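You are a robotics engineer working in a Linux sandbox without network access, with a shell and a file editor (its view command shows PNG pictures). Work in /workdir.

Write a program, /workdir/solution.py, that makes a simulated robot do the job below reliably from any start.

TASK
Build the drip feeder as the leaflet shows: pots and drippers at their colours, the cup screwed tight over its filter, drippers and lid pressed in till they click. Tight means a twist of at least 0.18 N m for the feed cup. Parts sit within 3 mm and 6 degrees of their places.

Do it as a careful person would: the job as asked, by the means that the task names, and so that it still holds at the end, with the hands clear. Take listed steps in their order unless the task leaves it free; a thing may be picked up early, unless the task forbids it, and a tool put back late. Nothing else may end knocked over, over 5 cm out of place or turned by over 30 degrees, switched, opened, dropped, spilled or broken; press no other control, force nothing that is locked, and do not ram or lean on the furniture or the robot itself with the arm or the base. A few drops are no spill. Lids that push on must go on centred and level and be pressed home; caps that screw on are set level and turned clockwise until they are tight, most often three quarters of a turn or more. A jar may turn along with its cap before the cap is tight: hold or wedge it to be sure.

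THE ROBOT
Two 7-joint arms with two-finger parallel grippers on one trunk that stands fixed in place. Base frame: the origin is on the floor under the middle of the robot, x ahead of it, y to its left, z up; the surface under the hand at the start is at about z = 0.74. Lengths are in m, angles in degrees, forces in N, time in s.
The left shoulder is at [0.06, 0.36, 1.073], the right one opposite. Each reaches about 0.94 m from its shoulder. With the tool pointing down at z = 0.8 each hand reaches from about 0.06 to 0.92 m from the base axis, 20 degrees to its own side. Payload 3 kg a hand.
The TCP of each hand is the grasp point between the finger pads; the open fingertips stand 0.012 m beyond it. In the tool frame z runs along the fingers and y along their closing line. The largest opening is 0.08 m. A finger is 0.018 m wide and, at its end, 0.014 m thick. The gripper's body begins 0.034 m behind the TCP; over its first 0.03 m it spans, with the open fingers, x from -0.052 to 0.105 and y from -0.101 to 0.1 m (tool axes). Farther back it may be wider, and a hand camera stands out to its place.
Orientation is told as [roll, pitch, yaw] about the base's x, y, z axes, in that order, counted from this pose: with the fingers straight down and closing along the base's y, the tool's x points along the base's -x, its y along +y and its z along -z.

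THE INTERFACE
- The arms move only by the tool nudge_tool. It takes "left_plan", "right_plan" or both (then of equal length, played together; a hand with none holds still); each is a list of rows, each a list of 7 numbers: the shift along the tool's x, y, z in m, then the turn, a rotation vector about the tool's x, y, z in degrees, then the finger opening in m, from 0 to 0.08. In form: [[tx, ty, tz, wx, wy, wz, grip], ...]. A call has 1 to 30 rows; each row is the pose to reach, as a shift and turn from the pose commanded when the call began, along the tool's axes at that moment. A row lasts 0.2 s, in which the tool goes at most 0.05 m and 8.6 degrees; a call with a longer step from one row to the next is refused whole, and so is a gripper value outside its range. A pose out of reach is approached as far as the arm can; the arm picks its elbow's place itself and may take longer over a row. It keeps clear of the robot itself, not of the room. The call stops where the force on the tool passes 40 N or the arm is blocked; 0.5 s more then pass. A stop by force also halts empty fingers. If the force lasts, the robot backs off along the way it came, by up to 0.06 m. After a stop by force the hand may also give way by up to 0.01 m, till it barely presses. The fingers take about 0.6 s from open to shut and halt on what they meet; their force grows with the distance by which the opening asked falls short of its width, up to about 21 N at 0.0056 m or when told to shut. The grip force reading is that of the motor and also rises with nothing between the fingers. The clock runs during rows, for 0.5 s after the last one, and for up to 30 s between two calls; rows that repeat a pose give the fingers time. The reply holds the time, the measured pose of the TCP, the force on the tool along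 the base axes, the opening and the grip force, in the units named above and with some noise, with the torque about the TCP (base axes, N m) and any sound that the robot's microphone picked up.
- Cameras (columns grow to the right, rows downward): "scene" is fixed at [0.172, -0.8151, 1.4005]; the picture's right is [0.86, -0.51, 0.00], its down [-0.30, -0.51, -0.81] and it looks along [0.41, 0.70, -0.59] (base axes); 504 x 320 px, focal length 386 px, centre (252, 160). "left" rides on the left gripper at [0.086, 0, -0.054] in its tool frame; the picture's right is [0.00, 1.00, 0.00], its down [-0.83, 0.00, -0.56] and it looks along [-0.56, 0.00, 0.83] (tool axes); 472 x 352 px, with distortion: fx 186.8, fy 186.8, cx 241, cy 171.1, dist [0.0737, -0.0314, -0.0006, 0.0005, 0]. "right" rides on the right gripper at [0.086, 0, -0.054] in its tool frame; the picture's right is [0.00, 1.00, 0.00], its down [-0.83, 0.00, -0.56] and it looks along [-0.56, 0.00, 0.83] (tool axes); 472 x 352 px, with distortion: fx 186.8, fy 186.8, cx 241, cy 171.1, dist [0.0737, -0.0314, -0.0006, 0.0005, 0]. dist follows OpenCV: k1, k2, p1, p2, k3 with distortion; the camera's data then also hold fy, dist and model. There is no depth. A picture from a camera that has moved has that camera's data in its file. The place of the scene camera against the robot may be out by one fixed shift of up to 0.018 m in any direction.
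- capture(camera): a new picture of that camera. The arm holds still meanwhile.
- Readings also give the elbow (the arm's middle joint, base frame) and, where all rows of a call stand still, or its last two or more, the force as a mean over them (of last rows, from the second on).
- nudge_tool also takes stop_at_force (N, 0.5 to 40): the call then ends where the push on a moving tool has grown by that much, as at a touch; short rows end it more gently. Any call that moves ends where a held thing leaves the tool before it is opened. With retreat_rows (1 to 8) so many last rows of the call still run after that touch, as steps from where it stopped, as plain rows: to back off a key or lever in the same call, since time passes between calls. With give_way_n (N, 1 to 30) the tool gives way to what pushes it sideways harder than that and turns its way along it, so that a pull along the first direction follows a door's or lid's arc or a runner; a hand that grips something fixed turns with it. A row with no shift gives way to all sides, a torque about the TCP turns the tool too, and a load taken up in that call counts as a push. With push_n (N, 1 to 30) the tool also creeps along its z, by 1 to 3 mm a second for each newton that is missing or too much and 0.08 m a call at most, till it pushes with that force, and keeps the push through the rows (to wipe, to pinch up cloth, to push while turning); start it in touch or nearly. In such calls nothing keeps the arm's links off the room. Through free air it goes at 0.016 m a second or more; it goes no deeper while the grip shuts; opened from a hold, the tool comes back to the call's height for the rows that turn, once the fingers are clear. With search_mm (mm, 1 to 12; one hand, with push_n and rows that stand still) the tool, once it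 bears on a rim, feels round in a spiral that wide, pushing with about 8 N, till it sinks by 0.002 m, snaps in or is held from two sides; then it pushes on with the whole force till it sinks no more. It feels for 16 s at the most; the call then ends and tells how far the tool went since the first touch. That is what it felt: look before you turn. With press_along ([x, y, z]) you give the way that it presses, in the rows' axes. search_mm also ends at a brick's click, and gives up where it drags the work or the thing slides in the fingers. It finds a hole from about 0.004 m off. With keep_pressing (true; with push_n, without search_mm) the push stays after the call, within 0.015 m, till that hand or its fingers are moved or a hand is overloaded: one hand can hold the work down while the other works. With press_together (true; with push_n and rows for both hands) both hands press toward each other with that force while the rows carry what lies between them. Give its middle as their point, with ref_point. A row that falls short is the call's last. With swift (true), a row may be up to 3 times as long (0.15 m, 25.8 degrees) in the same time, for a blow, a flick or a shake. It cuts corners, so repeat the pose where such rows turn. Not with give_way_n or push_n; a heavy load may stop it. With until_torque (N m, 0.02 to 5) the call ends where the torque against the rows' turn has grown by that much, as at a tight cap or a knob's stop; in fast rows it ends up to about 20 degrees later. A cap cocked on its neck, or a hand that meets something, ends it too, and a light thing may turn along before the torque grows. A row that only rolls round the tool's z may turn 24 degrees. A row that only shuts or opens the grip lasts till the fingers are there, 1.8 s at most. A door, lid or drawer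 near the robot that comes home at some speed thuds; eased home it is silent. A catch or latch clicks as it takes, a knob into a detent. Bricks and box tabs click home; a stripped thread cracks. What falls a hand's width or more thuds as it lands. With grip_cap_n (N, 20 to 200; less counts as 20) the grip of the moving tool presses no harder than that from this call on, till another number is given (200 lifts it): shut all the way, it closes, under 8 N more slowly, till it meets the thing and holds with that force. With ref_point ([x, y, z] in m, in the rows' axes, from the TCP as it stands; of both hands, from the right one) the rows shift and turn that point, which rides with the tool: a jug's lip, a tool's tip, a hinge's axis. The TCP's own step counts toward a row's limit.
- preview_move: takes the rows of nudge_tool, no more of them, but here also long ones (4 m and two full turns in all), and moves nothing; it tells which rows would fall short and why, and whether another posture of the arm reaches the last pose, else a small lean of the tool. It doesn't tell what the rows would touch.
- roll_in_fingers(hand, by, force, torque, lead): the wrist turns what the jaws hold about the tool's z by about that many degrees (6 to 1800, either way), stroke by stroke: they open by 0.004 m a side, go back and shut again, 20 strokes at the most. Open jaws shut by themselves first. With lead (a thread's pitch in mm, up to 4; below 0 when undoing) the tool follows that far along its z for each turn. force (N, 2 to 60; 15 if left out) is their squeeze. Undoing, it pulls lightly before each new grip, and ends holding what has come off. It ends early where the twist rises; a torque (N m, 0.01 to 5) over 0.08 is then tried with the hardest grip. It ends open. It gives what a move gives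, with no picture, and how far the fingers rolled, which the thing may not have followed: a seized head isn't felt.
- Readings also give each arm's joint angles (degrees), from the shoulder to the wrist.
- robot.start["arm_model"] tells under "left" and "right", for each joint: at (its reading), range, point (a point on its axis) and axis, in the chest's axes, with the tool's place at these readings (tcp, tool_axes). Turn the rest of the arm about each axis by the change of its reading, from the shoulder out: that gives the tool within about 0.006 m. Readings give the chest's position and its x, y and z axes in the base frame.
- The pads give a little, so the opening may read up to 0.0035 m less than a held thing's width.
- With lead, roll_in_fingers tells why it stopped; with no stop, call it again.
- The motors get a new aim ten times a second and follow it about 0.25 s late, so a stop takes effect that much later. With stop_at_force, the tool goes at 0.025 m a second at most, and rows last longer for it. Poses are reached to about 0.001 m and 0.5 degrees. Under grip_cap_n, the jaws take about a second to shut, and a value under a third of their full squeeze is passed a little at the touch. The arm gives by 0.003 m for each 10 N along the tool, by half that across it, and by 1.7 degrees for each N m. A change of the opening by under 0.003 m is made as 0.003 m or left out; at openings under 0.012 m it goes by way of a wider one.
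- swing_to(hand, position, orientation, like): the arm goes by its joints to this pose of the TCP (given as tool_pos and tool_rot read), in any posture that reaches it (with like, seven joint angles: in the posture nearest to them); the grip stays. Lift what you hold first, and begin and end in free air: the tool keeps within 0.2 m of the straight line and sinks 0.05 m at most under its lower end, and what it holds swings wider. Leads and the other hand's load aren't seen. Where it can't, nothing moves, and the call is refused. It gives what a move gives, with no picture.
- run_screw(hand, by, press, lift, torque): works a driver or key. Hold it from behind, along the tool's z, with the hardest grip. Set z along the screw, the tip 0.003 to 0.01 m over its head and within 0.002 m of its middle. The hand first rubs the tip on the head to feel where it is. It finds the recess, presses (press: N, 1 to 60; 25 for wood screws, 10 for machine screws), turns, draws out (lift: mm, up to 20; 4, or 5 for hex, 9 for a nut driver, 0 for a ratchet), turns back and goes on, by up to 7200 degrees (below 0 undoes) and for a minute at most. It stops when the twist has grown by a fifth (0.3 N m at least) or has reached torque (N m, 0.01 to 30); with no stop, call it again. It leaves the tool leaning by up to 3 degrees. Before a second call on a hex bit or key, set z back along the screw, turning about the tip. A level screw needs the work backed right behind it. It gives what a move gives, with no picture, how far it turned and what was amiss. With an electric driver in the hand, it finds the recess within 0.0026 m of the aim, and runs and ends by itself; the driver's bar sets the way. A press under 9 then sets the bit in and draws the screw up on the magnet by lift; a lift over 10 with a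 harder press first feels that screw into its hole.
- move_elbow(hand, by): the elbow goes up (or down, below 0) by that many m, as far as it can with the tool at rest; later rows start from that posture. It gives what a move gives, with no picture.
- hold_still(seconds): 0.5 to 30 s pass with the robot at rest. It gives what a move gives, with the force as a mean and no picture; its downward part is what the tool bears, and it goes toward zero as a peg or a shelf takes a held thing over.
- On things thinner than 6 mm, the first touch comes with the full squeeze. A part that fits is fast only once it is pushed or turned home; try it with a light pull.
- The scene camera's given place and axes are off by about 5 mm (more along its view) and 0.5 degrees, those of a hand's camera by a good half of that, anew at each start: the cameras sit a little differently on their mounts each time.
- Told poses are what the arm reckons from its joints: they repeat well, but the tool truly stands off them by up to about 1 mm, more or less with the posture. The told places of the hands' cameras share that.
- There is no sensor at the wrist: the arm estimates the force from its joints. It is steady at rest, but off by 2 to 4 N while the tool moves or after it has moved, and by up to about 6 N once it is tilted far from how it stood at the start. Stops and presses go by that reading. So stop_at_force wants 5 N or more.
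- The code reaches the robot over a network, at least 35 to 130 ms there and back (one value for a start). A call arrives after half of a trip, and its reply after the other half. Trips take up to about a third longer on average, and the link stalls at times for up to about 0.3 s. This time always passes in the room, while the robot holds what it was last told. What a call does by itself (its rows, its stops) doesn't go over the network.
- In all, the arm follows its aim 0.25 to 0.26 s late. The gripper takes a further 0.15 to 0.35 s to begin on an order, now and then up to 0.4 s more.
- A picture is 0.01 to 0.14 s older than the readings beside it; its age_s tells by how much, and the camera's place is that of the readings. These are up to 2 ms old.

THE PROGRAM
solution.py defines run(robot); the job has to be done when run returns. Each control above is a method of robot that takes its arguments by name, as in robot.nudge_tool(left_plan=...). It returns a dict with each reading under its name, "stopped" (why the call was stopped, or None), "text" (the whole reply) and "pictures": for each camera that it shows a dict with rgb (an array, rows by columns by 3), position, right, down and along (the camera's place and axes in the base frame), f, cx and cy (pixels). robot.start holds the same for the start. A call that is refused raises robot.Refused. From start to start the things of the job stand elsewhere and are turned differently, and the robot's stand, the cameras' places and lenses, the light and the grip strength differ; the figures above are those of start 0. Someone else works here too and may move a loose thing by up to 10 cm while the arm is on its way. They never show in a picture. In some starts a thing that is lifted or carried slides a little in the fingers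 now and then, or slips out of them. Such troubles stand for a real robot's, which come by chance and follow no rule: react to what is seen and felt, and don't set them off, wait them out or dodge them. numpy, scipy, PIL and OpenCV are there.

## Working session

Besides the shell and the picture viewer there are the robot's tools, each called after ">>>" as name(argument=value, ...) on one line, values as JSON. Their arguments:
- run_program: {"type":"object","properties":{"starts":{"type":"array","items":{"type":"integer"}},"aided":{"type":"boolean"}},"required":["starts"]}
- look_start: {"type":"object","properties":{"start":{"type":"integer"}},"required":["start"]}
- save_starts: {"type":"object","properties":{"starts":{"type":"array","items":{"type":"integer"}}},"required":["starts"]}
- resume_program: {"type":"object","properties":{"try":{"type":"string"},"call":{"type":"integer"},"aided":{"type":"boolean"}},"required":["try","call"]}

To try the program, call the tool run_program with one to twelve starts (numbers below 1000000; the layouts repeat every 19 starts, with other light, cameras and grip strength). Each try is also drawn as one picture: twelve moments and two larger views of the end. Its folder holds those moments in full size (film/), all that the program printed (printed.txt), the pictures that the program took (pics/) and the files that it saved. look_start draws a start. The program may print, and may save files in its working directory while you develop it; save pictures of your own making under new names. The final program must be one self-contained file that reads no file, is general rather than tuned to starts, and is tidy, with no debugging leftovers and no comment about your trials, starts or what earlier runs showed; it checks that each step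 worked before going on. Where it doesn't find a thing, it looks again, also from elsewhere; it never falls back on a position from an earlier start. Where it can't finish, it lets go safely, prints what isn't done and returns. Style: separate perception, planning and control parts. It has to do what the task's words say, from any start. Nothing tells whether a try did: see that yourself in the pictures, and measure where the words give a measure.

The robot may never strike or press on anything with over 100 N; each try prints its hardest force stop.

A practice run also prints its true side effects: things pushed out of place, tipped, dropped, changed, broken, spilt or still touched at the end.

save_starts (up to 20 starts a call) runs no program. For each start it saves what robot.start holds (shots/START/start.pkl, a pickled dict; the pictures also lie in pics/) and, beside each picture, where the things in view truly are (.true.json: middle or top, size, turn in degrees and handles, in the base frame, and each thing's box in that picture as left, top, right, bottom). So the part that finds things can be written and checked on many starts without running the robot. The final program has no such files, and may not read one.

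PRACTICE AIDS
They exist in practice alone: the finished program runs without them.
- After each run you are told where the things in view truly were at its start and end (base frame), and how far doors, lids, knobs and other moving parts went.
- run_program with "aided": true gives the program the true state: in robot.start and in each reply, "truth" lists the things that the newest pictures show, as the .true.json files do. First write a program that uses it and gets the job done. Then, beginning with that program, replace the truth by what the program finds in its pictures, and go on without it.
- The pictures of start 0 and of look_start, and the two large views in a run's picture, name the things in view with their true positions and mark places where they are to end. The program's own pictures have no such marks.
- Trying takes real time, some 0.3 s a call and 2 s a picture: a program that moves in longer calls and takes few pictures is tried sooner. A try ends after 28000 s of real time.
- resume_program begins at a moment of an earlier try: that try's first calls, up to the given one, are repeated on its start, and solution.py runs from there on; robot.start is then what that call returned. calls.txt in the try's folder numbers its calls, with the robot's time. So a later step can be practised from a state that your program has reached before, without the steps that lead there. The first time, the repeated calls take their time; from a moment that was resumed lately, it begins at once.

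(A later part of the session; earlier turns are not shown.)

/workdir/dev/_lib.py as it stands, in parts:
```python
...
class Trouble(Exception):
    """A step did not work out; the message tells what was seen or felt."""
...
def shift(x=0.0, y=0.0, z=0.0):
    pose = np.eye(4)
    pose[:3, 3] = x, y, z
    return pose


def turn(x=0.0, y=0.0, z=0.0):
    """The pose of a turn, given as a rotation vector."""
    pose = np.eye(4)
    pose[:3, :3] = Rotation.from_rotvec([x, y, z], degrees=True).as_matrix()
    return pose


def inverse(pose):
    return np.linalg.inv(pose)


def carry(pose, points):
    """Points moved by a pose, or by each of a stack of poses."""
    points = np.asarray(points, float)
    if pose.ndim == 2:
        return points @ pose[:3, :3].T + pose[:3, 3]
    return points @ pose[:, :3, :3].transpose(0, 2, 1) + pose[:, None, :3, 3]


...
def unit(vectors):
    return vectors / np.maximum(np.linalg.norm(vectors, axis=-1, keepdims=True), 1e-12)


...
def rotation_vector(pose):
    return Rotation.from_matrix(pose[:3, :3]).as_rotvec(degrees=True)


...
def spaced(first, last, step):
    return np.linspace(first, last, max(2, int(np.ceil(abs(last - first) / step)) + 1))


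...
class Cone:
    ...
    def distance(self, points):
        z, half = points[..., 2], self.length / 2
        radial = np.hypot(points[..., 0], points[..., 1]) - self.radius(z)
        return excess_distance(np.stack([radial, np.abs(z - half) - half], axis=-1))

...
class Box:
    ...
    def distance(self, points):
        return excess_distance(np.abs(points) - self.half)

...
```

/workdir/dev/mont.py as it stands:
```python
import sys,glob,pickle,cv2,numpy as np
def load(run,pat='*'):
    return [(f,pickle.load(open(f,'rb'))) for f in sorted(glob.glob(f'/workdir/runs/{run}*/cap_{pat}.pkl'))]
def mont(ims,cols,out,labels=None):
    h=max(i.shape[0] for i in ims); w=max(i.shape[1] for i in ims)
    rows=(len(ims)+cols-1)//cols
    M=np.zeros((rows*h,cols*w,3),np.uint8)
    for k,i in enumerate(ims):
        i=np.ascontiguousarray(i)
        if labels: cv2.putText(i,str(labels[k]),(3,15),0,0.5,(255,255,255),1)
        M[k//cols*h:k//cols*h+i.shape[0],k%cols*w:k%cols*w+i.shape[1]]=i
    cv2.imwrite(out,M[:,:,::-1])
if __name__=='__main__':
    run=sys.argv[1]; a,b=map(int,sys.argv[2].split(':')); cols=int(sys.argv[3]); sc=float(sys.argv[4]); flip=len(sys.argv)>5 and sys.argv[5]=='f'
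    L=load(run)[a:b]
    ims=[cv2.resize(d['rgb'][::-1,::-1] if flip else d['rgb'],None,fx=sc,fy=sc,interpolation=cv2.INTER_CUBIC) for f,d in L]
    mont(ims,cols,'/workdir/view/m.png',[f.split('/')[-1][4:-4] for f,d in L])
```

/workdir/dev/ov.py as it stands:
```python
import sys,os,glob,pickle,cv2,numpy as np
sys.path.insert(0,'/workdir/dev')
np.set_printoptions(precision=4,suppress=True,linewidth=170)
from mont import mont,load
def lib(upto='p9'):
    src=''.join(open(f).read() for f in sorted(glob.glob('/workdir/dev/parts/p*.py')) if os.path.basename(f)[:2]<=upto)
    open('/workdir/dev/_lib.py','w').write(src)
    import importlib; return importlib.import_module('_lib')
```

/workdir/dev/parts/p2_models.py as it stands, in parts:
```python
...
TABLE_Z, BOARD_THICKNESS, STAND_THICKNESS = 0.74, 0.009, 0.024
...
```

```bash
cd /workdir/dev/parts; grep -n "^OFF" ../ba.py
cat >> p2_models.py <<'E'
def balls(x, y, z, radius):
    """Balls, as rows of x, y, z and radius, that fill a box."""
    axes = [spaced(low + radius, high - radius, 1.1 * radius) if high - low > 2.2 * radius else [(low + high) / 2]
            for low, high in (x, y, z)]
    return np.array([(*centre, radius) for centre in itertools.product(*axes)])


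def hand_balls(opening):
    """The room that a hand takes up, in its tool frame."""
    section = [(0.0, 0.012), (0.007, 0.012), (0.014, 0.012), (0.0, 0.004), (0.014, 0.004), (0.0, -0.005),
               (0.014, -0.005), (0.019, -0.013), (0.024, -0.021), (0.027, -0.028)]
    fingers = [(x, side * (opening / 2 + y), z, 0.0) for y, z in section for x in (-0.009, 0.0, 0.009) for side in (-1, 1)]
    return np.vstack([fingers, PALM_BALLS])


PALM_BALLS = np.vstack([
    balls((-0.024, 0.024), (-0.104, 0.104), (-0.058, -0.033), 0.012),
    balls((-0.034, 0.034), (-0.106, 0.106), (-0.115, -0.045), 0.034),
    balls((-0.056, -0.025), (-0.019, 0.019), (-0.085, -0.041), 0.010),
    balls((0.070, 0.112), (-0.020, 0.020), (-0.090, -0.043), 0.013),
    balls((0.030, 0.090), (-0.015, 0.015), (-0.105, -0.075), 0.015),
    balls((-0.050, 0.050), (-0.050, 0.050), (-0.290, -0.090), 0.050),
    balls((0.015, 0.085), (-0.070, 0.070), (-0.170, -0.110), 0.030)])


@dataclass(eq=False)
class Thing:
    name: str
    shape: Shape
    pose: np.ndarray = None     # None while its place is not known

    @property
    def middle(self):
        return carry(self.pose, self.shape.middle)


E
cat > p5_arm.py <<'E'
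# ======================================================================================
# Planning
# ======================================================================================

FINGERS_DOWN = turn(y=180)
CEILING = 1.13      # the highest place of a tool; the wrist stands 0.3 m over it


def tool_pose(position, orientation):
    pose = shift(*position)
    pose[:3, :3] = Rotation.from_euler("xyz", orientation, degrees=True).as_matrix()
    return pose @ FINGERS_DOWN


class Arm:
    """Kinematics of one arm; postures are rows of seven joint angles in radians."""

    def __init__(self, start, hand):
        model, chest = start["arm_model"][hand], np.array(start["chest axes"]).T
        self.side = 1 if hand == "left" else -1
        self.zero = np.radians(model["at"])
        self.low, self.high = np.radians(model["range"]).T
        self.points = np.array(model["point"]) @ chest.T + start["chest position"]
        self.axes = unit(np.array(model["axis"]) @ chest.T)
        self.tool = shift(*(chest @ model["tcp"] + start["chest position"]))
        self.tool[:3, :3] = Rotation.from_matrix(chest @ np.array(model["tool_axes"]).T).as_matrix()
        self.skews = np.array([np.cross(np.eye(3), axis) for axis in self.axes])

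    def forward(self, postures):
        """Tool poses, joint points and joint axes."""
        moved, points, axes = np.tile(np.eye(4), (len(postures), 1, 1)), [], []
        for joint, skew in enumerate(self.skews):
            rotation = moved[:, :3, :3]
            points.append(rotation @ self.points[joint] + moved[:, :3, 3])
            axes.append(rotation @ self.axes[joint])
            angle = (postures[:, joint] - self.zero[joint])[:, None, None]
            moved[:, :3, :3] = rotation @ (np.eye(3) + np.sin(angle) * skew + (1 - np.cos(angle)) * skew @ skew)
            moved[:, :3, 3] = points[-1] - moved[:, :3, :3] @ self.points[joint]
        return moved @ self.tool, np.stack(points, axis=1), np.stack(axes, axis=1)

    def plain_postures(self, poses):
        """Elbow-up postures that roughly face the poses."""
        wrist = poses[:, :3, 3] - 0.21 * poses[:, :3, 2] - self.points[0]
        bearing = np.arctan2(wrist[:, 1], wrist[:, 0])
        yaw = np.arctan2(-poses[:, 0, 1], poses[:, 1, 1])
        middle = (self.low[6] + self.high[6]) / 2
        postures = np.tile(np.radians([0.0, 10.0, 0.0, 115.0, 0.0, 60.0, 0.0]), (len(poses), 1))
        postures[:, 0] = -self.side * bearing
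        postures[:, 6] = (self.side * (yaw - bearing) - middle + np.pi) % (2 * np.pi) + middle - np.pi
        return postures

    def solve(self, poses, near=None):
        """Postures for a stack of tool poses, and their strain, which is infinite out of reach."""
        postures = self.plain_postures(poses) if near is None else np.array(np.broadcast_to(near, (len(poses), 7)))
        middle, half = (self.low + self.high) / 2, (self.high - self.low) / 2
        for step in range(24):
            tools, points, axes = self.forward(postures)
            twist = Rotation.from_matrix(poses[:, :3, :3] @ tools[:, :3, :3].transpose(0, 2, 1)).as_rotvec()
            miss = np.c_[poses[:, :3, 3] - tools[:, :3, 3], 0.3 * twist]
            columns = np.concatenate([np.cross(axes, tools[:, None, :3, 3] - points), 0.3 * axes], axis=2)
            jacobian = columns.transpose(0, 2, 1)
            ease = np.zeros_like(postures)
            if near is None and step < 18:
                ease = -0.5 * ((postures - middle) / half) ** 7 - postures * [0, 0, 0.15, 0, 0.1, 0, 0]
            pull = np.linalg.solve(jacobian @ columns + 1e-4 * np.eye(6), miss[..., None] - jacobian @ ease[..., None])
            change = ease + (columns @ pull)[..., 0]
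            change *= 0.4 / np.maximum(np.abs(change).max(axis=1, keepdims=True), 0.4)
            postures = np.clip(postures + change, self.low, self.high)
        margins = np.degrees(np.minimum(postures - self.low, self.high - postures))
        margins[:, 3] = np.minimum(margins[:, 3], 2 * (np.degrees(postures[:, 3]) - 32.0))
        strain = (np.maximum(1 - margins / 45.0, 0.0) ** 2).sum(axis=1) * 3 + 0.15 * (postures[:, [2, 4]] ** 2).sum(axis=1)
        return postures, np.where((np.linalg.norm(miss, axis=1) < 0.001) & (margins.min(axis=1) > 6.0), strain, np.inf)

    def forearm_balls(self, postures):
        points = self.forward(postures)[1]
        shares = np.array([0.0, 0.2, 0.4, 0.7])[None, :, None]
        return points[:, 4, None] * (1 - shares) + points[:, 3, None] * shares, np.full(4, 0.075)


def gaps(things, points, radii, within):
    """For each row of balls its least gap to the table and to each solid near by, at most `within`."""
    found = [np.minimum((points[..., 2] - radii).min(axis=1) - TABLE_Z, within)]
    rows, numbers = np.nonzero(points[..., 2] - radii < max([0.0] + [top_of(thing) for thing in things]) + within)
    points, radii = points[rows, numbers], radii[numbers]
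    for thing in things:
        local = carry(inverse(thing.pose), points)
        beyond = np.maximum(thing.shape.low - local, local - thing.shape.high)
        near = np.flatnonzero(np.maximum(np.maximum(beyond[:, 0], beyond[:, 1]), beyond[:, 2]) - radii < within)
        for solid, back in zip(thing.shape.solids if len(near) else (), thing.shape.backs):
            found.append(np.full(len(found[0]), within))
            np.minimum.at(found[-1], rows[near], solid.distance(carry(back, local[near])) - radii[near])
    return np.stack(found, axis=1)


def top_of(thing):
    return carry(thing.pose, thing.shape.skin)[:, 2].max()


def crowding(things, tools, body, least, enough):
    """A cost for each tool pose that grows as the balls of a body come near things; infinite under the least gap."""
    room = gaps(things, carry(tools, body[:, :3]), body[:, 3], enough)
    return np.where(room.min(axis=1) < least, np.inf, ((1 - room / enough) ** 2).sum(axis=1))


E
cat > p7_control.py <<'E'
# ======================================================================================
# Control
# ======================================================================================

class Slipped(Trouble):
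    """The held thing has left the fingers."""


class Hands:
    """Moves the arms and keeps the newest readings."""

    def __init__(self, robot):
        self.robot, self.readings = robot, dict(robot.start)
        self.asked = {hand: min(self.width(hand), 0.08) for hand in HANDS}

    def tool(self, hand):
        return tool_pose(self.readings[hand + "_tool_pos"], self.readings[hand + "_tool_rot"])

    def posture(self, hand):
        return np.radians(self.readings[hand + "_joint angles"])

    def width(self, hand):
        return self.readings[hand + "_grip_width"]

    def call(self, name, **arguments):
        try:
            reply = getattr(self.robot, name)(**arguments)
        except self.robot.Refused as refusal:
            raise Trouble(f"{name} was refused: {refusal}") from None
        self.readings.update(reply)
        if "left the tool" in (reply.get("stopped") or ""):
            raise Slipped("it slipped out of the fingers")
        return reply

    def nudge(self, hand, steps, **options):
        rows = [[*map(float, step), float(self.asked[hand])] for step in steps]
        return self.call("nudge_tool", **{hand + "_plan": rows}, **options)

    def slide(self, hand, goal, speed=0.12, **options):
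        """Goes straight to a pose, easing in and out, and settles there."""
        step = inverse(self.tool(hand)) @ goal
        step = np.r_[step[:3, 3], rotation_vector(step)]
        length = max(np.linalg.norm(step[:3]) / (0.2 * speed), np.linalg.norm(step[3:]) / 5.0)
        count = int(np.clip(np.ceil(length), 1, 28))
        shares = (1 - np.cos(np.pi * np.arange(1, count + 1) / count)) / 2
        return self.nudge(hand, np.outer([*shares, 1, 1], step), **options)

    def move(self, hand, goal, speed=0.12):
        """Slides through free air."""
        stopped = self.slide(hand, goal, speed)["stopped"]
        miss = np.linalg.norm(self.tool(hand)[:3, 3] - goal[:3, 3])
        if stopped or miss > 0.008:
            raise Trouble(f"the {hand} hand ended {1000 * miss:.0f} mm short ({stopped})")

    def swing(self, hand, goal, posture):
        orientation = Rotation.from_matrix((goal @ FINGERS_DOWN)[:3, :3]).as_euler("xyz", degrees=True)
        stopped = self.call("swing_to", hand=hand, position=goal[:3, 3].tolist(), orientation=orientation.tolist(),
                            like=np.degrees(posture).tolist())["stopped"]
        if stopped:
            raise Trouble(f"the {hand} arm was stopped on its way ({stopped})")

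    def grip(self, hand, opening):
        self.asked[hand] = opening
        self.nudge(hand, np.zeros((1, 6)))
        return self.width(hand)

    def picture(self, hand):
        return self.robot.capture(camera=hand)["pictures"][hand]


E
cat > /workdir/dev/s1.py <<'E'
import pickle
def viewpose(target,yaw,slant,dist):
    mount=shift(0.086,0,-0.054); ray=np.array([-np.sin(np.radians(22)),0,np.cos(np.radians(22))])
    R=turn(z=yaw)@turn(y=22-slant)@FINGERS_DOWN
    return shift(*(np.array(target)-carry(R,mount[:3,3]+dist*ray)))@R
def run(robot):
    H=Hands(robot); A={h:Arm(robot.start,h) for h in HANDS}; views=[]; TR={}
    def upd():
        for t in H.readings.get('truth') or []: TR[t['name']]=t
    def go(h,P):
        q,s=A[h].solve(P[None]); H.swing(h,P,q[0]); upd()
        print(h,np.round(np.degrees(q[0])),np.round(np.degrees(H.posture(h)-q[0]),1),round(s[0],2),np.round((H.tool(h)-P)[:3,3]*1e3,1))
    def park(h): go(h,tool_pose([0.35,0.52*A[h].side,1.08],[0,0,0]))
    def look(h,target,yaw,slant,dist,tag):
        C=[(a,b) for a in (0,15,-15,30,-30,50,-50) for b in (0,8,16,24,32)]
        P=np.array([viewpose(target,yaw+a,slant+b,dist) for a,b in C]); q,s=A[h].solve(P)
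        s=s+[abs(a)/30+b/10 for a,b in C]; k=np.argmin(s)
        if not np.isfinite(s[k]): print('no view',tag); return
        print(tag,C[k],np.round(P[k][:3,3],3),end=' '); go(h,P[k]); H.nudge(h,np.zeros((1,6)))
        p=dict(H.picture(h)); p.update(hand=h,tag=tag,tool=H.tool(h),opening=H.width(h)); views.append(p); H.nudge(h,np.zeros((1,6))); upd()
    upd(); park('left')
    look('right',[0.66,-0.08,0.76],10,18,0.40,'over')
    sx,sy=TR['feeder stand']['centre'][:2]; sx-=0.0085
    for h in('right','left'):
        s=A[h].side
        look(h,[sx+0.02,sy,0.773],-s*15,20,0.24,'A')
        look(h,[sx+0.04,sy+s*0.02,0.773],-s*70,35,0.27,'B')
        look(h,[sx-0.09,sy+s*0.27,0.76],0,15,0.30,'C')
        look(h,[sx+0.07,sy+s*0.27,0.76],0,22,0.28,'D')
        look(h,[sx,sy+s*0.36,0.76],s*70,25,0.30,'E')
        park(h)
    st={k:v for k,v in robot.start.items() if k!='truth'}
    pickle.dump(dict(views=views,truth=TR,start=st),open('data.pkl','wb'))
E
cd /workdir; cat dev/parts/p*.py dev/s1.py > solution.py; python3 -c "import solution"
```

```text
14:OFF=0.0
```

>>> run_program(starts=[22], aided=true)

```text
start 22: the program ran to its end; ended at 51 s after 47 calls; force stops 0; side effects: none; picture: runs/012_start22/film.png
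truly, at the start (base frame, m): red seedling pot middle [0.71, -0.32, 0.787], turned -90.0 degrees; green seedling pot middle [0.638, 0.097, 0.778], turned 16.0 degrees; yellow seedling pot middle [0.671, 0.201, 0.787], turned -69.0 degrees; blue feed rail middle [0.913, -0.302, 0.766], turned -94.0 degrees; feed filter middle [0.784, 0.248, 0.764], turned -111.0 degrees; red dripper middle [0.792, 0.181, 0.757], turned 170.0 degrees; green dripper middle [0.599, -0.351, 0.748], turned -173.0 degrees; yellow dripper middle [0.814, -0.303, 0.757], turned 38.0 degrees; feed cup middle [0.806, -0.442, 0.794], turned 81.0 degrees; orange cup lid middle [0.864, 0.157, 0.763], turned -54.0 degrees; feeder stand middle [0.757, -0.1, 0.807], turned -90.0 degrees
truly, at the end (base frame, m): red seedling pot middle [0.71, -0.32, 0.787], turned -90.0 degrees; green seedling pot middle [0.638, 0.097, 0.778], turned 16.0 degrees; yellow seedling pot middle [0.671, 0.201, 0.787], turned -69.0 degrees; blue feed rail middle [0.913, -0.302, 0.766], turned -94.0 degrees; feed filter middle [0.784, 0.248, 0.764], turned -111.0 degrees; red dripper middle [0.792, 0.181, 0.757], turned 170.0 degrees; green dripper middle [0.599, -0.351, 0.748], turned -173.0 degrees; yellow dripper middle [0.814, -0.303, 0.757], turned 38.0 degrees; feed cup middle [0.806, -0.442, 0.794], turned 81.0 degrees; orange cup lid middle [0.864, 0.157, 0.763], turned -54.0 degrees
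left [-29. -40.   0. 154.   0.  66. -29.] [ 0.1 -0.1 -0.2  0.2 -0.3 -0.2  0.3] 0.94 [-0.5  0.2 -0.2]
over (0, 0) [ 0.619 -0.087  1.081] right [26. 15.  0. 97.  1. 72. 15.] [-2.5  0.1  2.9 -0.1 -0.9  0.   0.8] 0.0 [ 0.2  0.3 -0.3]
A (0, 0) [ 0.77  -0.099  0.942] right [20. 48.  0. 65.  0. 69.  5.] [-1.2  0.2  1.9 -0.3 -1.6  0.3  0.6] 0.0 [ 0.1 -0.7 -0.4]
B (0, 0) [ 0.768 -0.175  0.961] right [  9.  35.   4.  87.  11.  52. -64.] [-0.8  0.   1.   0.1 -0.7 -0.2  0.3] 0.01 [-0.2  0.2 -0.1]
C (0, 0) [ 0.66  -0.37   0.986] right [ -1.  17.  -0. 107.  -0.  63.  -1.] [ 0.4 -0.1 -0.5  0.1  0.1 -0.3 -0. ] 0.0 [ 0.3 -0.4  0.4]
D (0, 0) [ 0.8   -0.37   0.966] right [-1. 41. -0. 74.  0. 65. -1.] [ 0.3  0.3 -0.4 -0.6  0.2  0.6 -0.2] 0.0 [0.1 0.2 0.4]
E (0, 0) [ 0.735 -0.424  0.982] right [-2. 27. -4. 95. -1. 57. 66.] [ 1.4  0.  -1.6  0.   1.  -0.1 -0.5] 0.0 [-0.2 -0.5  0.3]
right [-29. -40.  -0. 154.  -0.  66. -29.] [ 0.3 -0.1 -0.2  0.1 -0.1 -0.2  0.3] 0.94 [-0.1  0.3  0. ]
A (0, 16) [ 0.725 -0.088  0.936] left [36. 48. -2. 69. -4. 49. 22.] [-0.8  0.1  1.2 -0.1 -1.4  0.2  0.8] 0.0 [ 0.  -0.2 -0.5]
B (0, 0) [ 0.768 -0.025  0.961] left [ 25.  51.   4.  60.   7.  60. -46.] [ 0.1 -0.  -0.3  0.1  0.5 -0.1 -0.1] 0.0 [ 0.4 -0.1  0.1]
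C (0, 0) [0.66  0.17  0.986] left [ 17.  22.   0. 100.   2.  65.  16.] [ 0.8 -0.1 -1.1  0.   0.7  0.1 -0.3] 0.0 [-0.1  0.1  0.4]
D (0, 0) [0.8   0.17  0.966] left [14. 47. -0. 63.  0. 70. 14.] [ 0.8  0.  -1.5  0.   1.3 -0.  -0.6] 0.0 [ 0.4  0.  -0.6]
E (0, 0) [0.735 0.224 0.982] left [19. 29. -8. 91.  1. 60. 81.] [ 0.7  0.  -0.9  0.1  0.7  0.  -0.5] 0.08 [-0.1  0.2  0.1]
left [-29. -40.   0. 154.   0.  66. -29.] [ 0.2 -0.  -0.2  0.1 -0.1 -0.1  0.1] 0.94 [-0.2 -0.2  0. ]
```

```bash
cd /workdir; sed -i 's/^        print(h,np.round(np.degrees(q.*$//; s/print(tag,C\[k\],np.round(P\[k\]\[:3,3\],3),end=. .); //' dev/s1.py; cat dev/parts/p*.py dev/s1.py > solution.py; python3 -c "import solution"; grep -c print dev/s1.py
```

```text
1
```

>>> run_program(starts=[19,23,24,25,28,30,32,33,35,37], aided=true)

```text
start 19: the program ran to its end; ended at 52 s after 47 calls; force stops 0; side effects: none; picture: runs/013_start19/film.png
truly, at the start (base frame, m): red seedling pot middle [0.517, -0.384, 0.787], turned 25.0 degrees; green seedling pot middle [0.58, 0.111, 0.787], turned -153.0 degrees; yellow seedling pot middle [0.562, 0.278, 0.765], turned -143.0 degrees; blue feed rail middle [0.753, -0.15, 0.766], turned -90.0 degrees; feed filter middle [0.632, 0.204, 0.764], turned -119.0 degrees; red dripper middle [0.657, 0.118, 0.757], turned -177.0 degrees; green dripper middle [0.494, -0.455, 0.748], turned -144.0 degrees; yellow dripper middle [0.614, -0.342, 0.757], turned 127.0 degrees; feed cup middle [0.675, -0.473, 0.794], turned 149.0 degrees; orange cup lid middle [0.764, 0.103, 0.763], turned 28.0 degrees; feeder stand middle [0.607, -0.15, 0.807], turned -90.0 degrees; feeder board middle [0.66, -0.15, 0.756], turned -90.0 degrees;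 muslin middle [0.597, -0.743, 0.757], its own corners [[0.703, -0.679, 0.741], [0.662, -0.785, 0.741], [0.624, -0.885, 0.761], [0.45, -0.672, 0.741]], 38% lying open
truly, at the end (base frame, m): red seedling pot middle [0.517, -0.384, 0.787], turned 25.0 degrees; green seedling pot middle [0.58, 0.111, 0.787], turned -153.0 degrees; yellow seedling pot middle [0.562, 0.278, 0.765], turned -143.0 degrees; blue feed rail middle [0.753, -0.15, 0.766], turned -90.0 degrees; feed filter middle [0.632, 0.204, 0.764], turned -119.0 degrees; red dripper middle [0.657, 0.118, 0.757], turned -177.0 degrees; green dripper middle [0.494, -0.455, 0.748], turned -144.0 degrees; yellow dripper middle [0.614, -0.342, 0.757], turned 127.0 degrees; feed cup middle [0.675, -0.473, 0.794], turned 149.0 degrees; orange cup lid middle [0.764, 0.103, 0.763], turned 28.0 degrees

start 23: the program ran to its end; ended at 51 s after 47 calls; force stops 0; side effects: none; picture: runs/013_start23/film.png
truly, at the start (base frame, m): red seedling pot middle [0.527, -0.23, 0.778], turned -111.0 degrees; green seedling pot middle [0.593, 0.186, 0.778], turned 86.0 degrees; yellow seedling pot middle [0.721, 0.327, 0.778], turned -89.0 degrees; blue feed rail middle [0.903, -0.1, 0.766], turned -90.0 degrees; feed filter middle [0.822, 0.286, 0.755], turned 17.0 degrees; red dripper middle [0.814, 0.12, 0.757], turned 12.0 degrees; green dripper middle [0.71, -0.429, 0.757], turned 88.0 degrees; yellow dripper middle [0.808, -0.336, 0.757], turned 135.0 degrees; feed cup middle [0.791, -0.411, 0.794], turned -105.0 degrees; orange cup lid middle [0.872, 0.178, 0.763], turned -96.0 degrees; feeder stand middle [0.757, -0.1, 0.807], turned -90.0 degrees
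truly, at the end (base frame, m): red seedling pot middle [0.527, -0.23, 0.778], turned -111.0 degrees; green seedling pot middle [0.593, 0.186, 0.778], turned 86.0 degrees; yellow seedling pot middle [0.721, 0.327, 0.778], turned -89.0 degrees; blue feed rail middle [0.903, -0.1, 0.766], turned -90.0 degrees; feed filter middle [0.822, 0.286, 0.755], turned 17.0 degrees; red dripper middle [0.814, 0.12, 0.757], turned 12.0 degrees; green dripper middle [0.71, -0.429, 0.757], turned 88.0 degrees; yellow dripper middle [0.808, -0.336, 0.757], turned 135.0 degrees; feed cup middle [0.791, -0.411, 0.794], turned -105.0 degrees; orange cup lid middle [0.872, 0.178, 0.763], turned -96.0 degrees

start 24: the program ran to its end; ended at 50 s after 47 calls; force stops 0; side effects: none; picture: runs/013_start24/film.png
truly, at the start (base frame, m): red seedling pot middle [0.664, -0.295, 0.787], turned 171.0 degrees; green seedling pot middle [0.66, 0.17, 0.787], turned -90.0 degrees; yellow seedling pot middle [0.681, 0.266, 0.787], turned 174.0 degrees; blue feed rail middle [0.853, -0.212, 0.766], turned -91.0 degrees; feed filter middle [0.809, 0.231, 0.764], turned 12.0 degrees; red dripper middle [0.807, 0.169, 0.757], turned 116.0 degrees; green dripper middle [0.654, -0.434, 0.748], turned 114.0 degrees; yellow dripper middle [0.74, -0.27, 0.773], turned -90.0 degrees; feed cup middle [0.783, -0.451, 0.785], turned -29.0 degrees; orange cup lid middle [0.848, 0.07, 0.763], turned -161.0 degrees; feeder stand middle [0.706, -0.05, 0.807], turned -90.0 degrees; feeder board middle [0.76, -0.05, 0.756], turned -90.0 degrees
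truly, at the end (base frame, m): red seedling pot middle [0.664, -0.295, 0.787], turned 171.0 degrees; green seedling pot middle [0.66, 0.17, 0.787], turned -90.0 degrees; yellow seedling pot middle [0.681, 0.266, 0.787], turned 174.0 degrees; blue feed rail middle [0.853, -0.212, 0.766], turned -91.0 degrees; feed filter middle [0.809, 0.231, 0.764], turned 12.0 degrees; red dripper middle [0.807, 0.169, 0.757], turned 116.0 degrees; green dripper middle [0.654, -0.434, 0.748], turned 114.0 degrees; yellow dripper middle [0.74, -0.27, 0.773], turned -90.0 degrees; feed cup middle [0.783, -0.451, 0.785], turned -29.0 degrees; orange cup lid middle [0.848, 0.07, 0.763], turned -161.0 degrees

start 25: the program ran to its end; ended at 51 s after 47 calls; force stops 0; side effects: none; picture: runs/013_start25/film.png
truly, at the start (base frame, m): red seedling pot middle [0.613, -0.168, 0.787], turned 89.0 degrees; green seedling pot middle [0.615, 0.266, 0.787], turned -113.0 degrees; yellow seedling pot middle [0.537, 0.401, 0.765], turned 87.0 degrees; blue feed rail middle [0.853, 0.05, 0.766], turned -90.0 degrees; feed filter middle [0.732, 0.408, 0.764], turned -25.0 degrees; red dripper middle [0.775, 0.25, 0.757], turned -73.0 degrees; green dripper middle [0.586, -0.279, 0.764], turned -88.0 degrees; yellow dripper middle [0.717, -0.188, 0.757], turned -107.0 degrees; feed cup middle [0.783, -0.264, 0.794], turned 145.0 degrees; orange cup lid middle [0.834, 0.318, 0.763], turned -85.0 degrees; feeder stand middle [0.706, 0.05, 0.807], turned -90.0 degrees; feeder board middle [0.76, 0.05, 0.756], turned -90.0 degrees
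truly, at the end (base frame, m): red seedling pot middle [0.613, -0.168, 0.787], turned 89.0 degrees; green seedling pot middle [0.615, 0.266, 0.787], turned -113.0 degrees; yellow seedling pot middle [0.537, 0.401, 0.765], turned 87.0 degrees; blue feed rail middle [0.853, 0.05, 0.766], turned -90.0 degrees; feed filter middle [0.732, 0.408, 0.764], turned -25.0 degrees; red dripper middle [0.775, 0.25, 0.757], turned -73.0 degrees; green dripper middle [0.586, -0.279, 0.764], turned -88.0 degrees; yellow dripper middle [0.717, -0.188, 0.757], turned -107.0 degrees; feed cup middle [0.783, -0.264, 0.794], turned 145.0 degrees; orange cup lid middle [0.834, 0.318, 0.763], turned -85.0 degrees

start 28: the program ran to its end; ended at 52 s after 47 calls; force stops 0; side effects: none; picture: runs/013_start28/film.png
truly, at the start (base frame, m): red seedling pot middle [0.413, -0.216, 0.778], turned 89.0 degrees; green seedling pot middle [0.56, 0.12, 0.787], turned -90.0 degrees; yellow seedling pot middle [0.601, 0.295, 0.778], turned 65.0 degrees; blue feed rail middle [0.753, -0.1, 0.766], turned -90.0 degrees; feed filter middle [0.645, 0.189, 0.764], turned 25.0 degrees; red dripper middle [0.63, 0.102, 0.757], turned -120.0 degrees; green dripper middle [0.551, -0.463, 0.753], turned 43.0 degrees; yellow dripper middle [0.64, -0.32, 0.773], turned -90.0 degrees; feed cup middle [0.644, -0.516, 0.785], turned 95.0 degrees; orange cup lid middle [0.727, 0.151, 0.763], turned -117.0 degrees; feeder stand middle [0.606, -0.1, 0.807], turned -90.0 degrees; feeder board middle [0.66, -0.1, 0.756], turned -90.0 degrees; feeder leaflet middle [0.922, 0.16, 0.873], turned -90.0 degrees; muslin middle [0.596, -0.694, 0.757], its own corners [[0.703, -0.63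, 0.741], [0.662, -0.735, 0.741], [0.623, -0.835, 0.761], [0.449, -0.622, 0.741]], 38% lying open
truly, at the end (base frame, m): red seedling pot middle [0.413, -0.216, 0.778], turned 89.0 degrees; green seedling pot middle [0.56, 0.12, 0.787], turned -90.0 degrees; yellow seedling pot middle [0.601, 0.295, 0.778], turned 65.0 degrees; blue feed rail middle [0.753, -0.1, 0.766], turned -90.0 degrees; feed filter middle [0.645, 0.189, 0.764], turned 25.0 degrees; red dripper middle [0.63, 0.102, 0.757], turned -120.0 degrees; green dripper middle [0.551, -0.463, 0.753], turned 43.0 degrees; yellow dripper middle [0.64, -0.32, 0.773], turned -90.0 degrees; feed cup middle [0.644, -0.516, 0.785], turned 95.0 degrees; orange cup lid middle [0.727, 0.151, 0.763], turned -117.0 degrees; muslin middle [0.596, -0.694, 0.757], its own corners [[0.703, -0.63, 0.741], [0.662, -0.735, 0.741], [0.623, -0.835, 0.761], [0.449, -0.622, 0.741]], 38% lying open

start 30: the program ran to its end; ended at 53 s after 47 calls; force stops 0; side effects: none; picture: runs/013_start30/film.png
truly, at the start (base frame, m): red seedling pot middle [0.45, -0.344, 0.765], turned -100.0 degrees; green seedling pot middle [0.56, 0.12, 0.787], turned -90.0 degrees; yellow seedling pot middle [0.436, 0.218, 0.765], turned -77.0 degrees; blue feed rail middle [0.791, -0.229, 0.766], turned -112.0 degrees; feed filter middle [0.628, 0.238, 0.764], turned 83.0 degrees; red dripper middle [0.622, 0.144, 0.757], turned 123.0 degrees; green dripper middle [0.459, -0.427, 0.748], turned 62.0 degrees; yellow dripper middle [0.629, -0.338, 0.77], turned 92.0 degrees; feed cup middle [0.672, -0.493, 0.785], turned -150.0 degrees; orange cup lid middle [0.704, 0.145, 0.763], turned -172.0 degrees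; feeder stand middle [0.607, -0.1, 0.807], turned -90.0 degrees; feeder board middle [0.66, -0.1, 0.756], turned -90.0 degrees
truly, at the end (base frame, m): red seedling pot middle [0.45, -0.344, 0.765], turned -100.0 degrees; green seedling pot middle [0.56, 0.12, 0.787], turned -90.0 degrees; yellow seedling pot middle [0.436, 0.218, 0.765], turned -77.0 degrees; blue feed rail middle [0.791, -0.229, 0.766], turned -112.0 degrees; feed filter middle [0.628, 0.238, 0.764], turned 83.0 degrees; red dripper middle [0.622, 0.144, 0.757], turned 123.0 degrees; green dripper middle [0.459, -0.427, 0.748], turned 62.0 degrees; yellow dripper middle [0.629, -0.338, 0.77], turned 92.0 degrees; feed cup middle [0.672, -0.493, 0.785], turned -150.0 degrees; orange cup lid middle [0.704, 0.145, 0.763], turned -172.0 degrees; muslin middle [0.597, -0.693, 0.757], its own corners [[0.703, -0.629, 0.741], [0.662, -0.735, 0.741], [0.624, -0.835, 0.761], [0.45, -0.622, 0.741]], 38% lying open

start 32: the program ran to its end; ended at 50 s after 47 calls; force stops 0; side effects: none; picture: runs/013_start32/film.png
truly, at the start (base frame, m): red seedling pot middle [0.549, -0.234, 0.765], turned -83.0 degrees; green seedling pot middle [0.502, 0.246, 0.778], turned -176.0 degrees; yellow seedling pot middle [0.679, 0.292, 0.787], turned -177.0 degrees; blue feed rail middle [0.853, 0.0, 0.766], turned -90.0 degrees; feed filter middle [0.761, 0.382, 0.755], turned -14.0 degrees; red dripper middle [0.74, 0.22, 0.773], turned -90.0 degrees; green dripper middle [0.659, -0.359, 0.754], turned -25.0 degrees; yellow dripper middle [0.712, -0.238, 0.757], turned -169.0 degrees; feed cup middle [0.783, -0.306, 0.794], turned -26.0 degrees; orange cup lid middle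 [0.82, 0.23, 0.763], turned -90.0 degrees; feeder stand middle [0.706, 0.0, 0.807], turned -90.0 degrees; feeder board middle [0.76, 0.0, 0.756], turned -90.0 degrees; muslin middle [0.697, -0.593, 0.757], its own corners [[0.803, -0.529, 0.741], [0.762, -0.635, 0.741], [0.724, -0.735, 0.761], [0.55, -0.522, 0.741]], 38% lying open; feeder leaflet middle [1.022, 0.26, 0.873], turned -90.0 degrees
truly, at the end (base frame, m): red seedling pot middle [0.549, -0.234, 0.765], turned -83.0 degrees; green seedling pot middle [0.502, 0.246, 0.778], turned -176.0 degrees; yellow seedling pot middle [0.679, 0.292, 0.787], turned -177.0 degrees; blue feed rail middle [0.853, 0.0, 0.766], turned -90.0 degrees; feed filter middle [0.761, 0.382, 0.755], turned -14.0 degrees; red dripper middle [0.74, 0.22, 0.773], turned -90.0 degrees; green dripper middle [0.659, -0.359, 0.754], turned -25.0 degrees; yellow dripper middle [0.712, -0.238, 0.757], turned -169.0 degrees; feed cup middle [0.783, -0.306, 0.794], turned -26.0 degrees; orange cup lid middle [0.82, 0.23, 0.763], turned -90.0 degrees

start 33: the program ran to its end; ended at 50 s after 47 calls; force stops 0; side effects: none; picture: runs/013_start33/film.png
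truly, at the start (base frame, m): red seedling pot middle [0.575, -0.336, 0.787], turned -91.0 degrees; green seedling pot middle [0.514, 0.113, 0.778], turned -47.0 degrees; yellow seedling pot middle [0.633, 0.222, 0.787], turned -40.0 degrees; blue feed rail middle [0.803, -0.1, 0.766], turned -90.0 degrees; feed filter middle [0.714, 0.213, 0.764], turned 75.0 degrees; red dripper middle [0.691, 0.159, 0.757], turned 76.0 degrees; green dripper middle [0.529, -0.447, 0.748], turned 65.0 degrees; yellow dripper middle [0.68, -0.298, 0.77], turned 72.0 degrees; feed cup middle [0.689, -0.563, 0.769], turned -177.0 degrees; orange cup lid middle [0.807, 0.134, 0.763], turned -62.0 degrees; feeder stand middle [0.657, -0.1, 0.807], turned -90.0 degrees; feeder board middle [0.71, -0.1, 0.756], turned -90.0 degrees
truly, at the end (base frame, m): red seedling pot middle [0.575, -0.336, 0.787], turned -91.0 degrees; green seedling pot middle [0.514, 0.113, 0.778], turned -47.0 degrees; yellow seedling pot middle [0.633, 0.222, 0.787], turned -40.0 degrees; blue feed rail middle [0.803, -0.1, 0.766], turned -90.0 degrees; feed filter middle [0.714, 0.213, 0.764], turned 75.0 degrees; red dripper middle [0.691, 0.159, 0.757], turned 76.0 degrees; green dripper middle [0.529, -0.447, 0.748], turned 65.0 degrees; yellow dripper middle [0.68, -0.298, 0.77], turned 72.0 degrees; feed cup middle [0.689, -0.563, 0.769], turned -177.0 degrees; orange cup lid middle [0.807, 0.134, 0.763], turned -62.0 degrees

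start 35: the program ran to its end; ended at 50 s after 47 calls; force stops 0; side effects: none; picture: runs/013_start35/film.png
truly, at the start (base frame, m): red seedling pot middle [0.561, -0.336, 0.778], turned -35.0 degrees; green seedling pot middle [0.543, 0.112, 0.765], turned 129.0 degrees; yellow seedling pot middle [0.56, 0.262, 0.778], turned 109.0 degrees; blue feed rail middle [0.853, -0.1, 0.766], turned -90.0 degrees; feed filter middle [0.763, 0.314, 0.755], turned 141.0 degrees; red dripper middle [0.74, 0.12, 0.773], turned -90.0 degrees; green dripper middle [0.7, -0.386, 0.757], turned -93.0 degrees; yellow dripper middle [0.76, -0.346, 0.757], turned 165.0 degrees; feed cup middle [0.774, -0.442, 0.794], turned 72.0 degrees; orange cup lid middle [0.824, 0.175, 0.763], turned 167.0 degrees; feeder stand middle [0.706, -0.1, 0.807], turned -90.0 degrees; feeder board middle [0.76, -0.1, 0.756], turned -90.0 degrees
truly, at the end (base frame, m): red seedling pot middle [0.561, -0.336, 0.778], turned -35.0 degrees; green seedling pot middle [0.543, 0.112, 0.765], turned 129.0 degrees; yellow seedling pot middle [0.56, 0.262, 0.778], turned 109.0 degrees; blue feed rail middle [0.853, -0.1, 0.766], turned -90.0 degrees; feed filter middle [0.763, 0.314, 0.755], turned 141.0 degrees; red dripper middle [0.74, 0.12, 0.773], turned -90.0 degrees; green dripper middle [0.7, -0.386, 0.757], turned -93.0 degrees; yellow dripper middle [0.76, -0.346, 0.757], turned 165.0 degrees; feed cup middle [0.774, -0.442, 0.794], turned 72.0 degrees; orange cup lid middle [0.824, 0.175, 0.763], turned 167.0 degrees

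start 37: the program ran to its end; ended at 52 s after 47 calls; force stops 0; side effects: none; picture: runs/013_start37/film.png
truly, at the start (base frame, m): red seedling pot middle [0.372, -0.046, 0.778], turned -6.0 degrees; green seedling pot middle [0.58, 0.267, 0.787], turned -36.0 degrees; yellow seedling pot middle [0.517, 0.37, 0.787], turned 35.0 degrees; blue feed rail middle [0.753, 0.05, 0.766], turned -90.0 degrees; feed filter middle [0.699, 0.395, 0.764], turned -150.0 degrees; red dripper middle [0.636, 0.358, 0.757], turned -12.0 degrees; green dripper middle [0.577, -0.232, 0.757], turned 53.0 degrees; yellow dripper middle [0.675, -0.195, 0.757], turned -177.0 degrees; feed cup middle [0.645, -0.25, 0.794], turned -90.0 degrees; orange cup lid middle [0.72, 0.28, 0.763], turned -90.0 degrees; feeder stand middle [0.606, 0.05, 0.807], turned -90.0 degrees; feeder board middle [0.66, 0.05, 0.756], turned -90.0 degrees; muslin middle [0.597, -0.543, 0.757], its own corners [[0.703, -0.479, 0.741], [0.662, -0.585, 0.741], [0.624, -0.685, 0.761], [0.45, -0.472, 0.741]], 38% lying open
truly, at the end (base frame, m): red seedling pot middle [0.372, -0.046, 0.778], turned -6.0 degrees; green seedling pot middle [0.58, 0.267, 0.787], turned -36.0 degrees; yellow seedling pot middle [0.517, 0.37, 0.787], turned 35.0 degrees; blue feed rail middle [0.753, 0.05, 0.766], turned -90.0 degrees; feed filter middle [0.699, 0.395, 0.764], turned -150.0 degrees; red dripper middle [0.636, 0.358, 0.757], turned -12.0 degrees; green dripper middle [0.577, -0.232, 0.757], turned 53.0 degrees; yellow dripper middle [0.675, -0.195, 0.757], turned -177.0 degrees; feed cup middle [0.645, -0.25, 0.794], turned -90.0 degrees; orange cup lid middle [0.72, 0.28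, 0.763], turned -90.0 degrees; muslin middle [0.597, -0.543, 0.757], its own corners [[0.703, -0.479, 0.741], [0.662, -0.585, 0.741], [0.624, -0.685, 0.761], [0.45, -0.472, 0.741]], 38% lying open
```

```bash
cd /workdir; cat > dev/data.py <<'E'
from ov import *
def datas():
    return {int(f.split('start')[1].split('/')[0]):f for f in sorted(glob.glob('/workdir/runs/01[23]_start*/data.pkl'))}
def get(s): return pickle.load(open(datas()[s],'rb'))
E
python3 - <<'E'
import sys; sys.path.insert(0,'dev')
from data import *
D=get(33); mont([v['rgb'] for v in D['views']]+[get(30)['views'][3]['rgb']],3,'view/m.png',[v['hand']+v['tag'] for v in D['views']]+['30C'])
E
```

```text
(no output)
```

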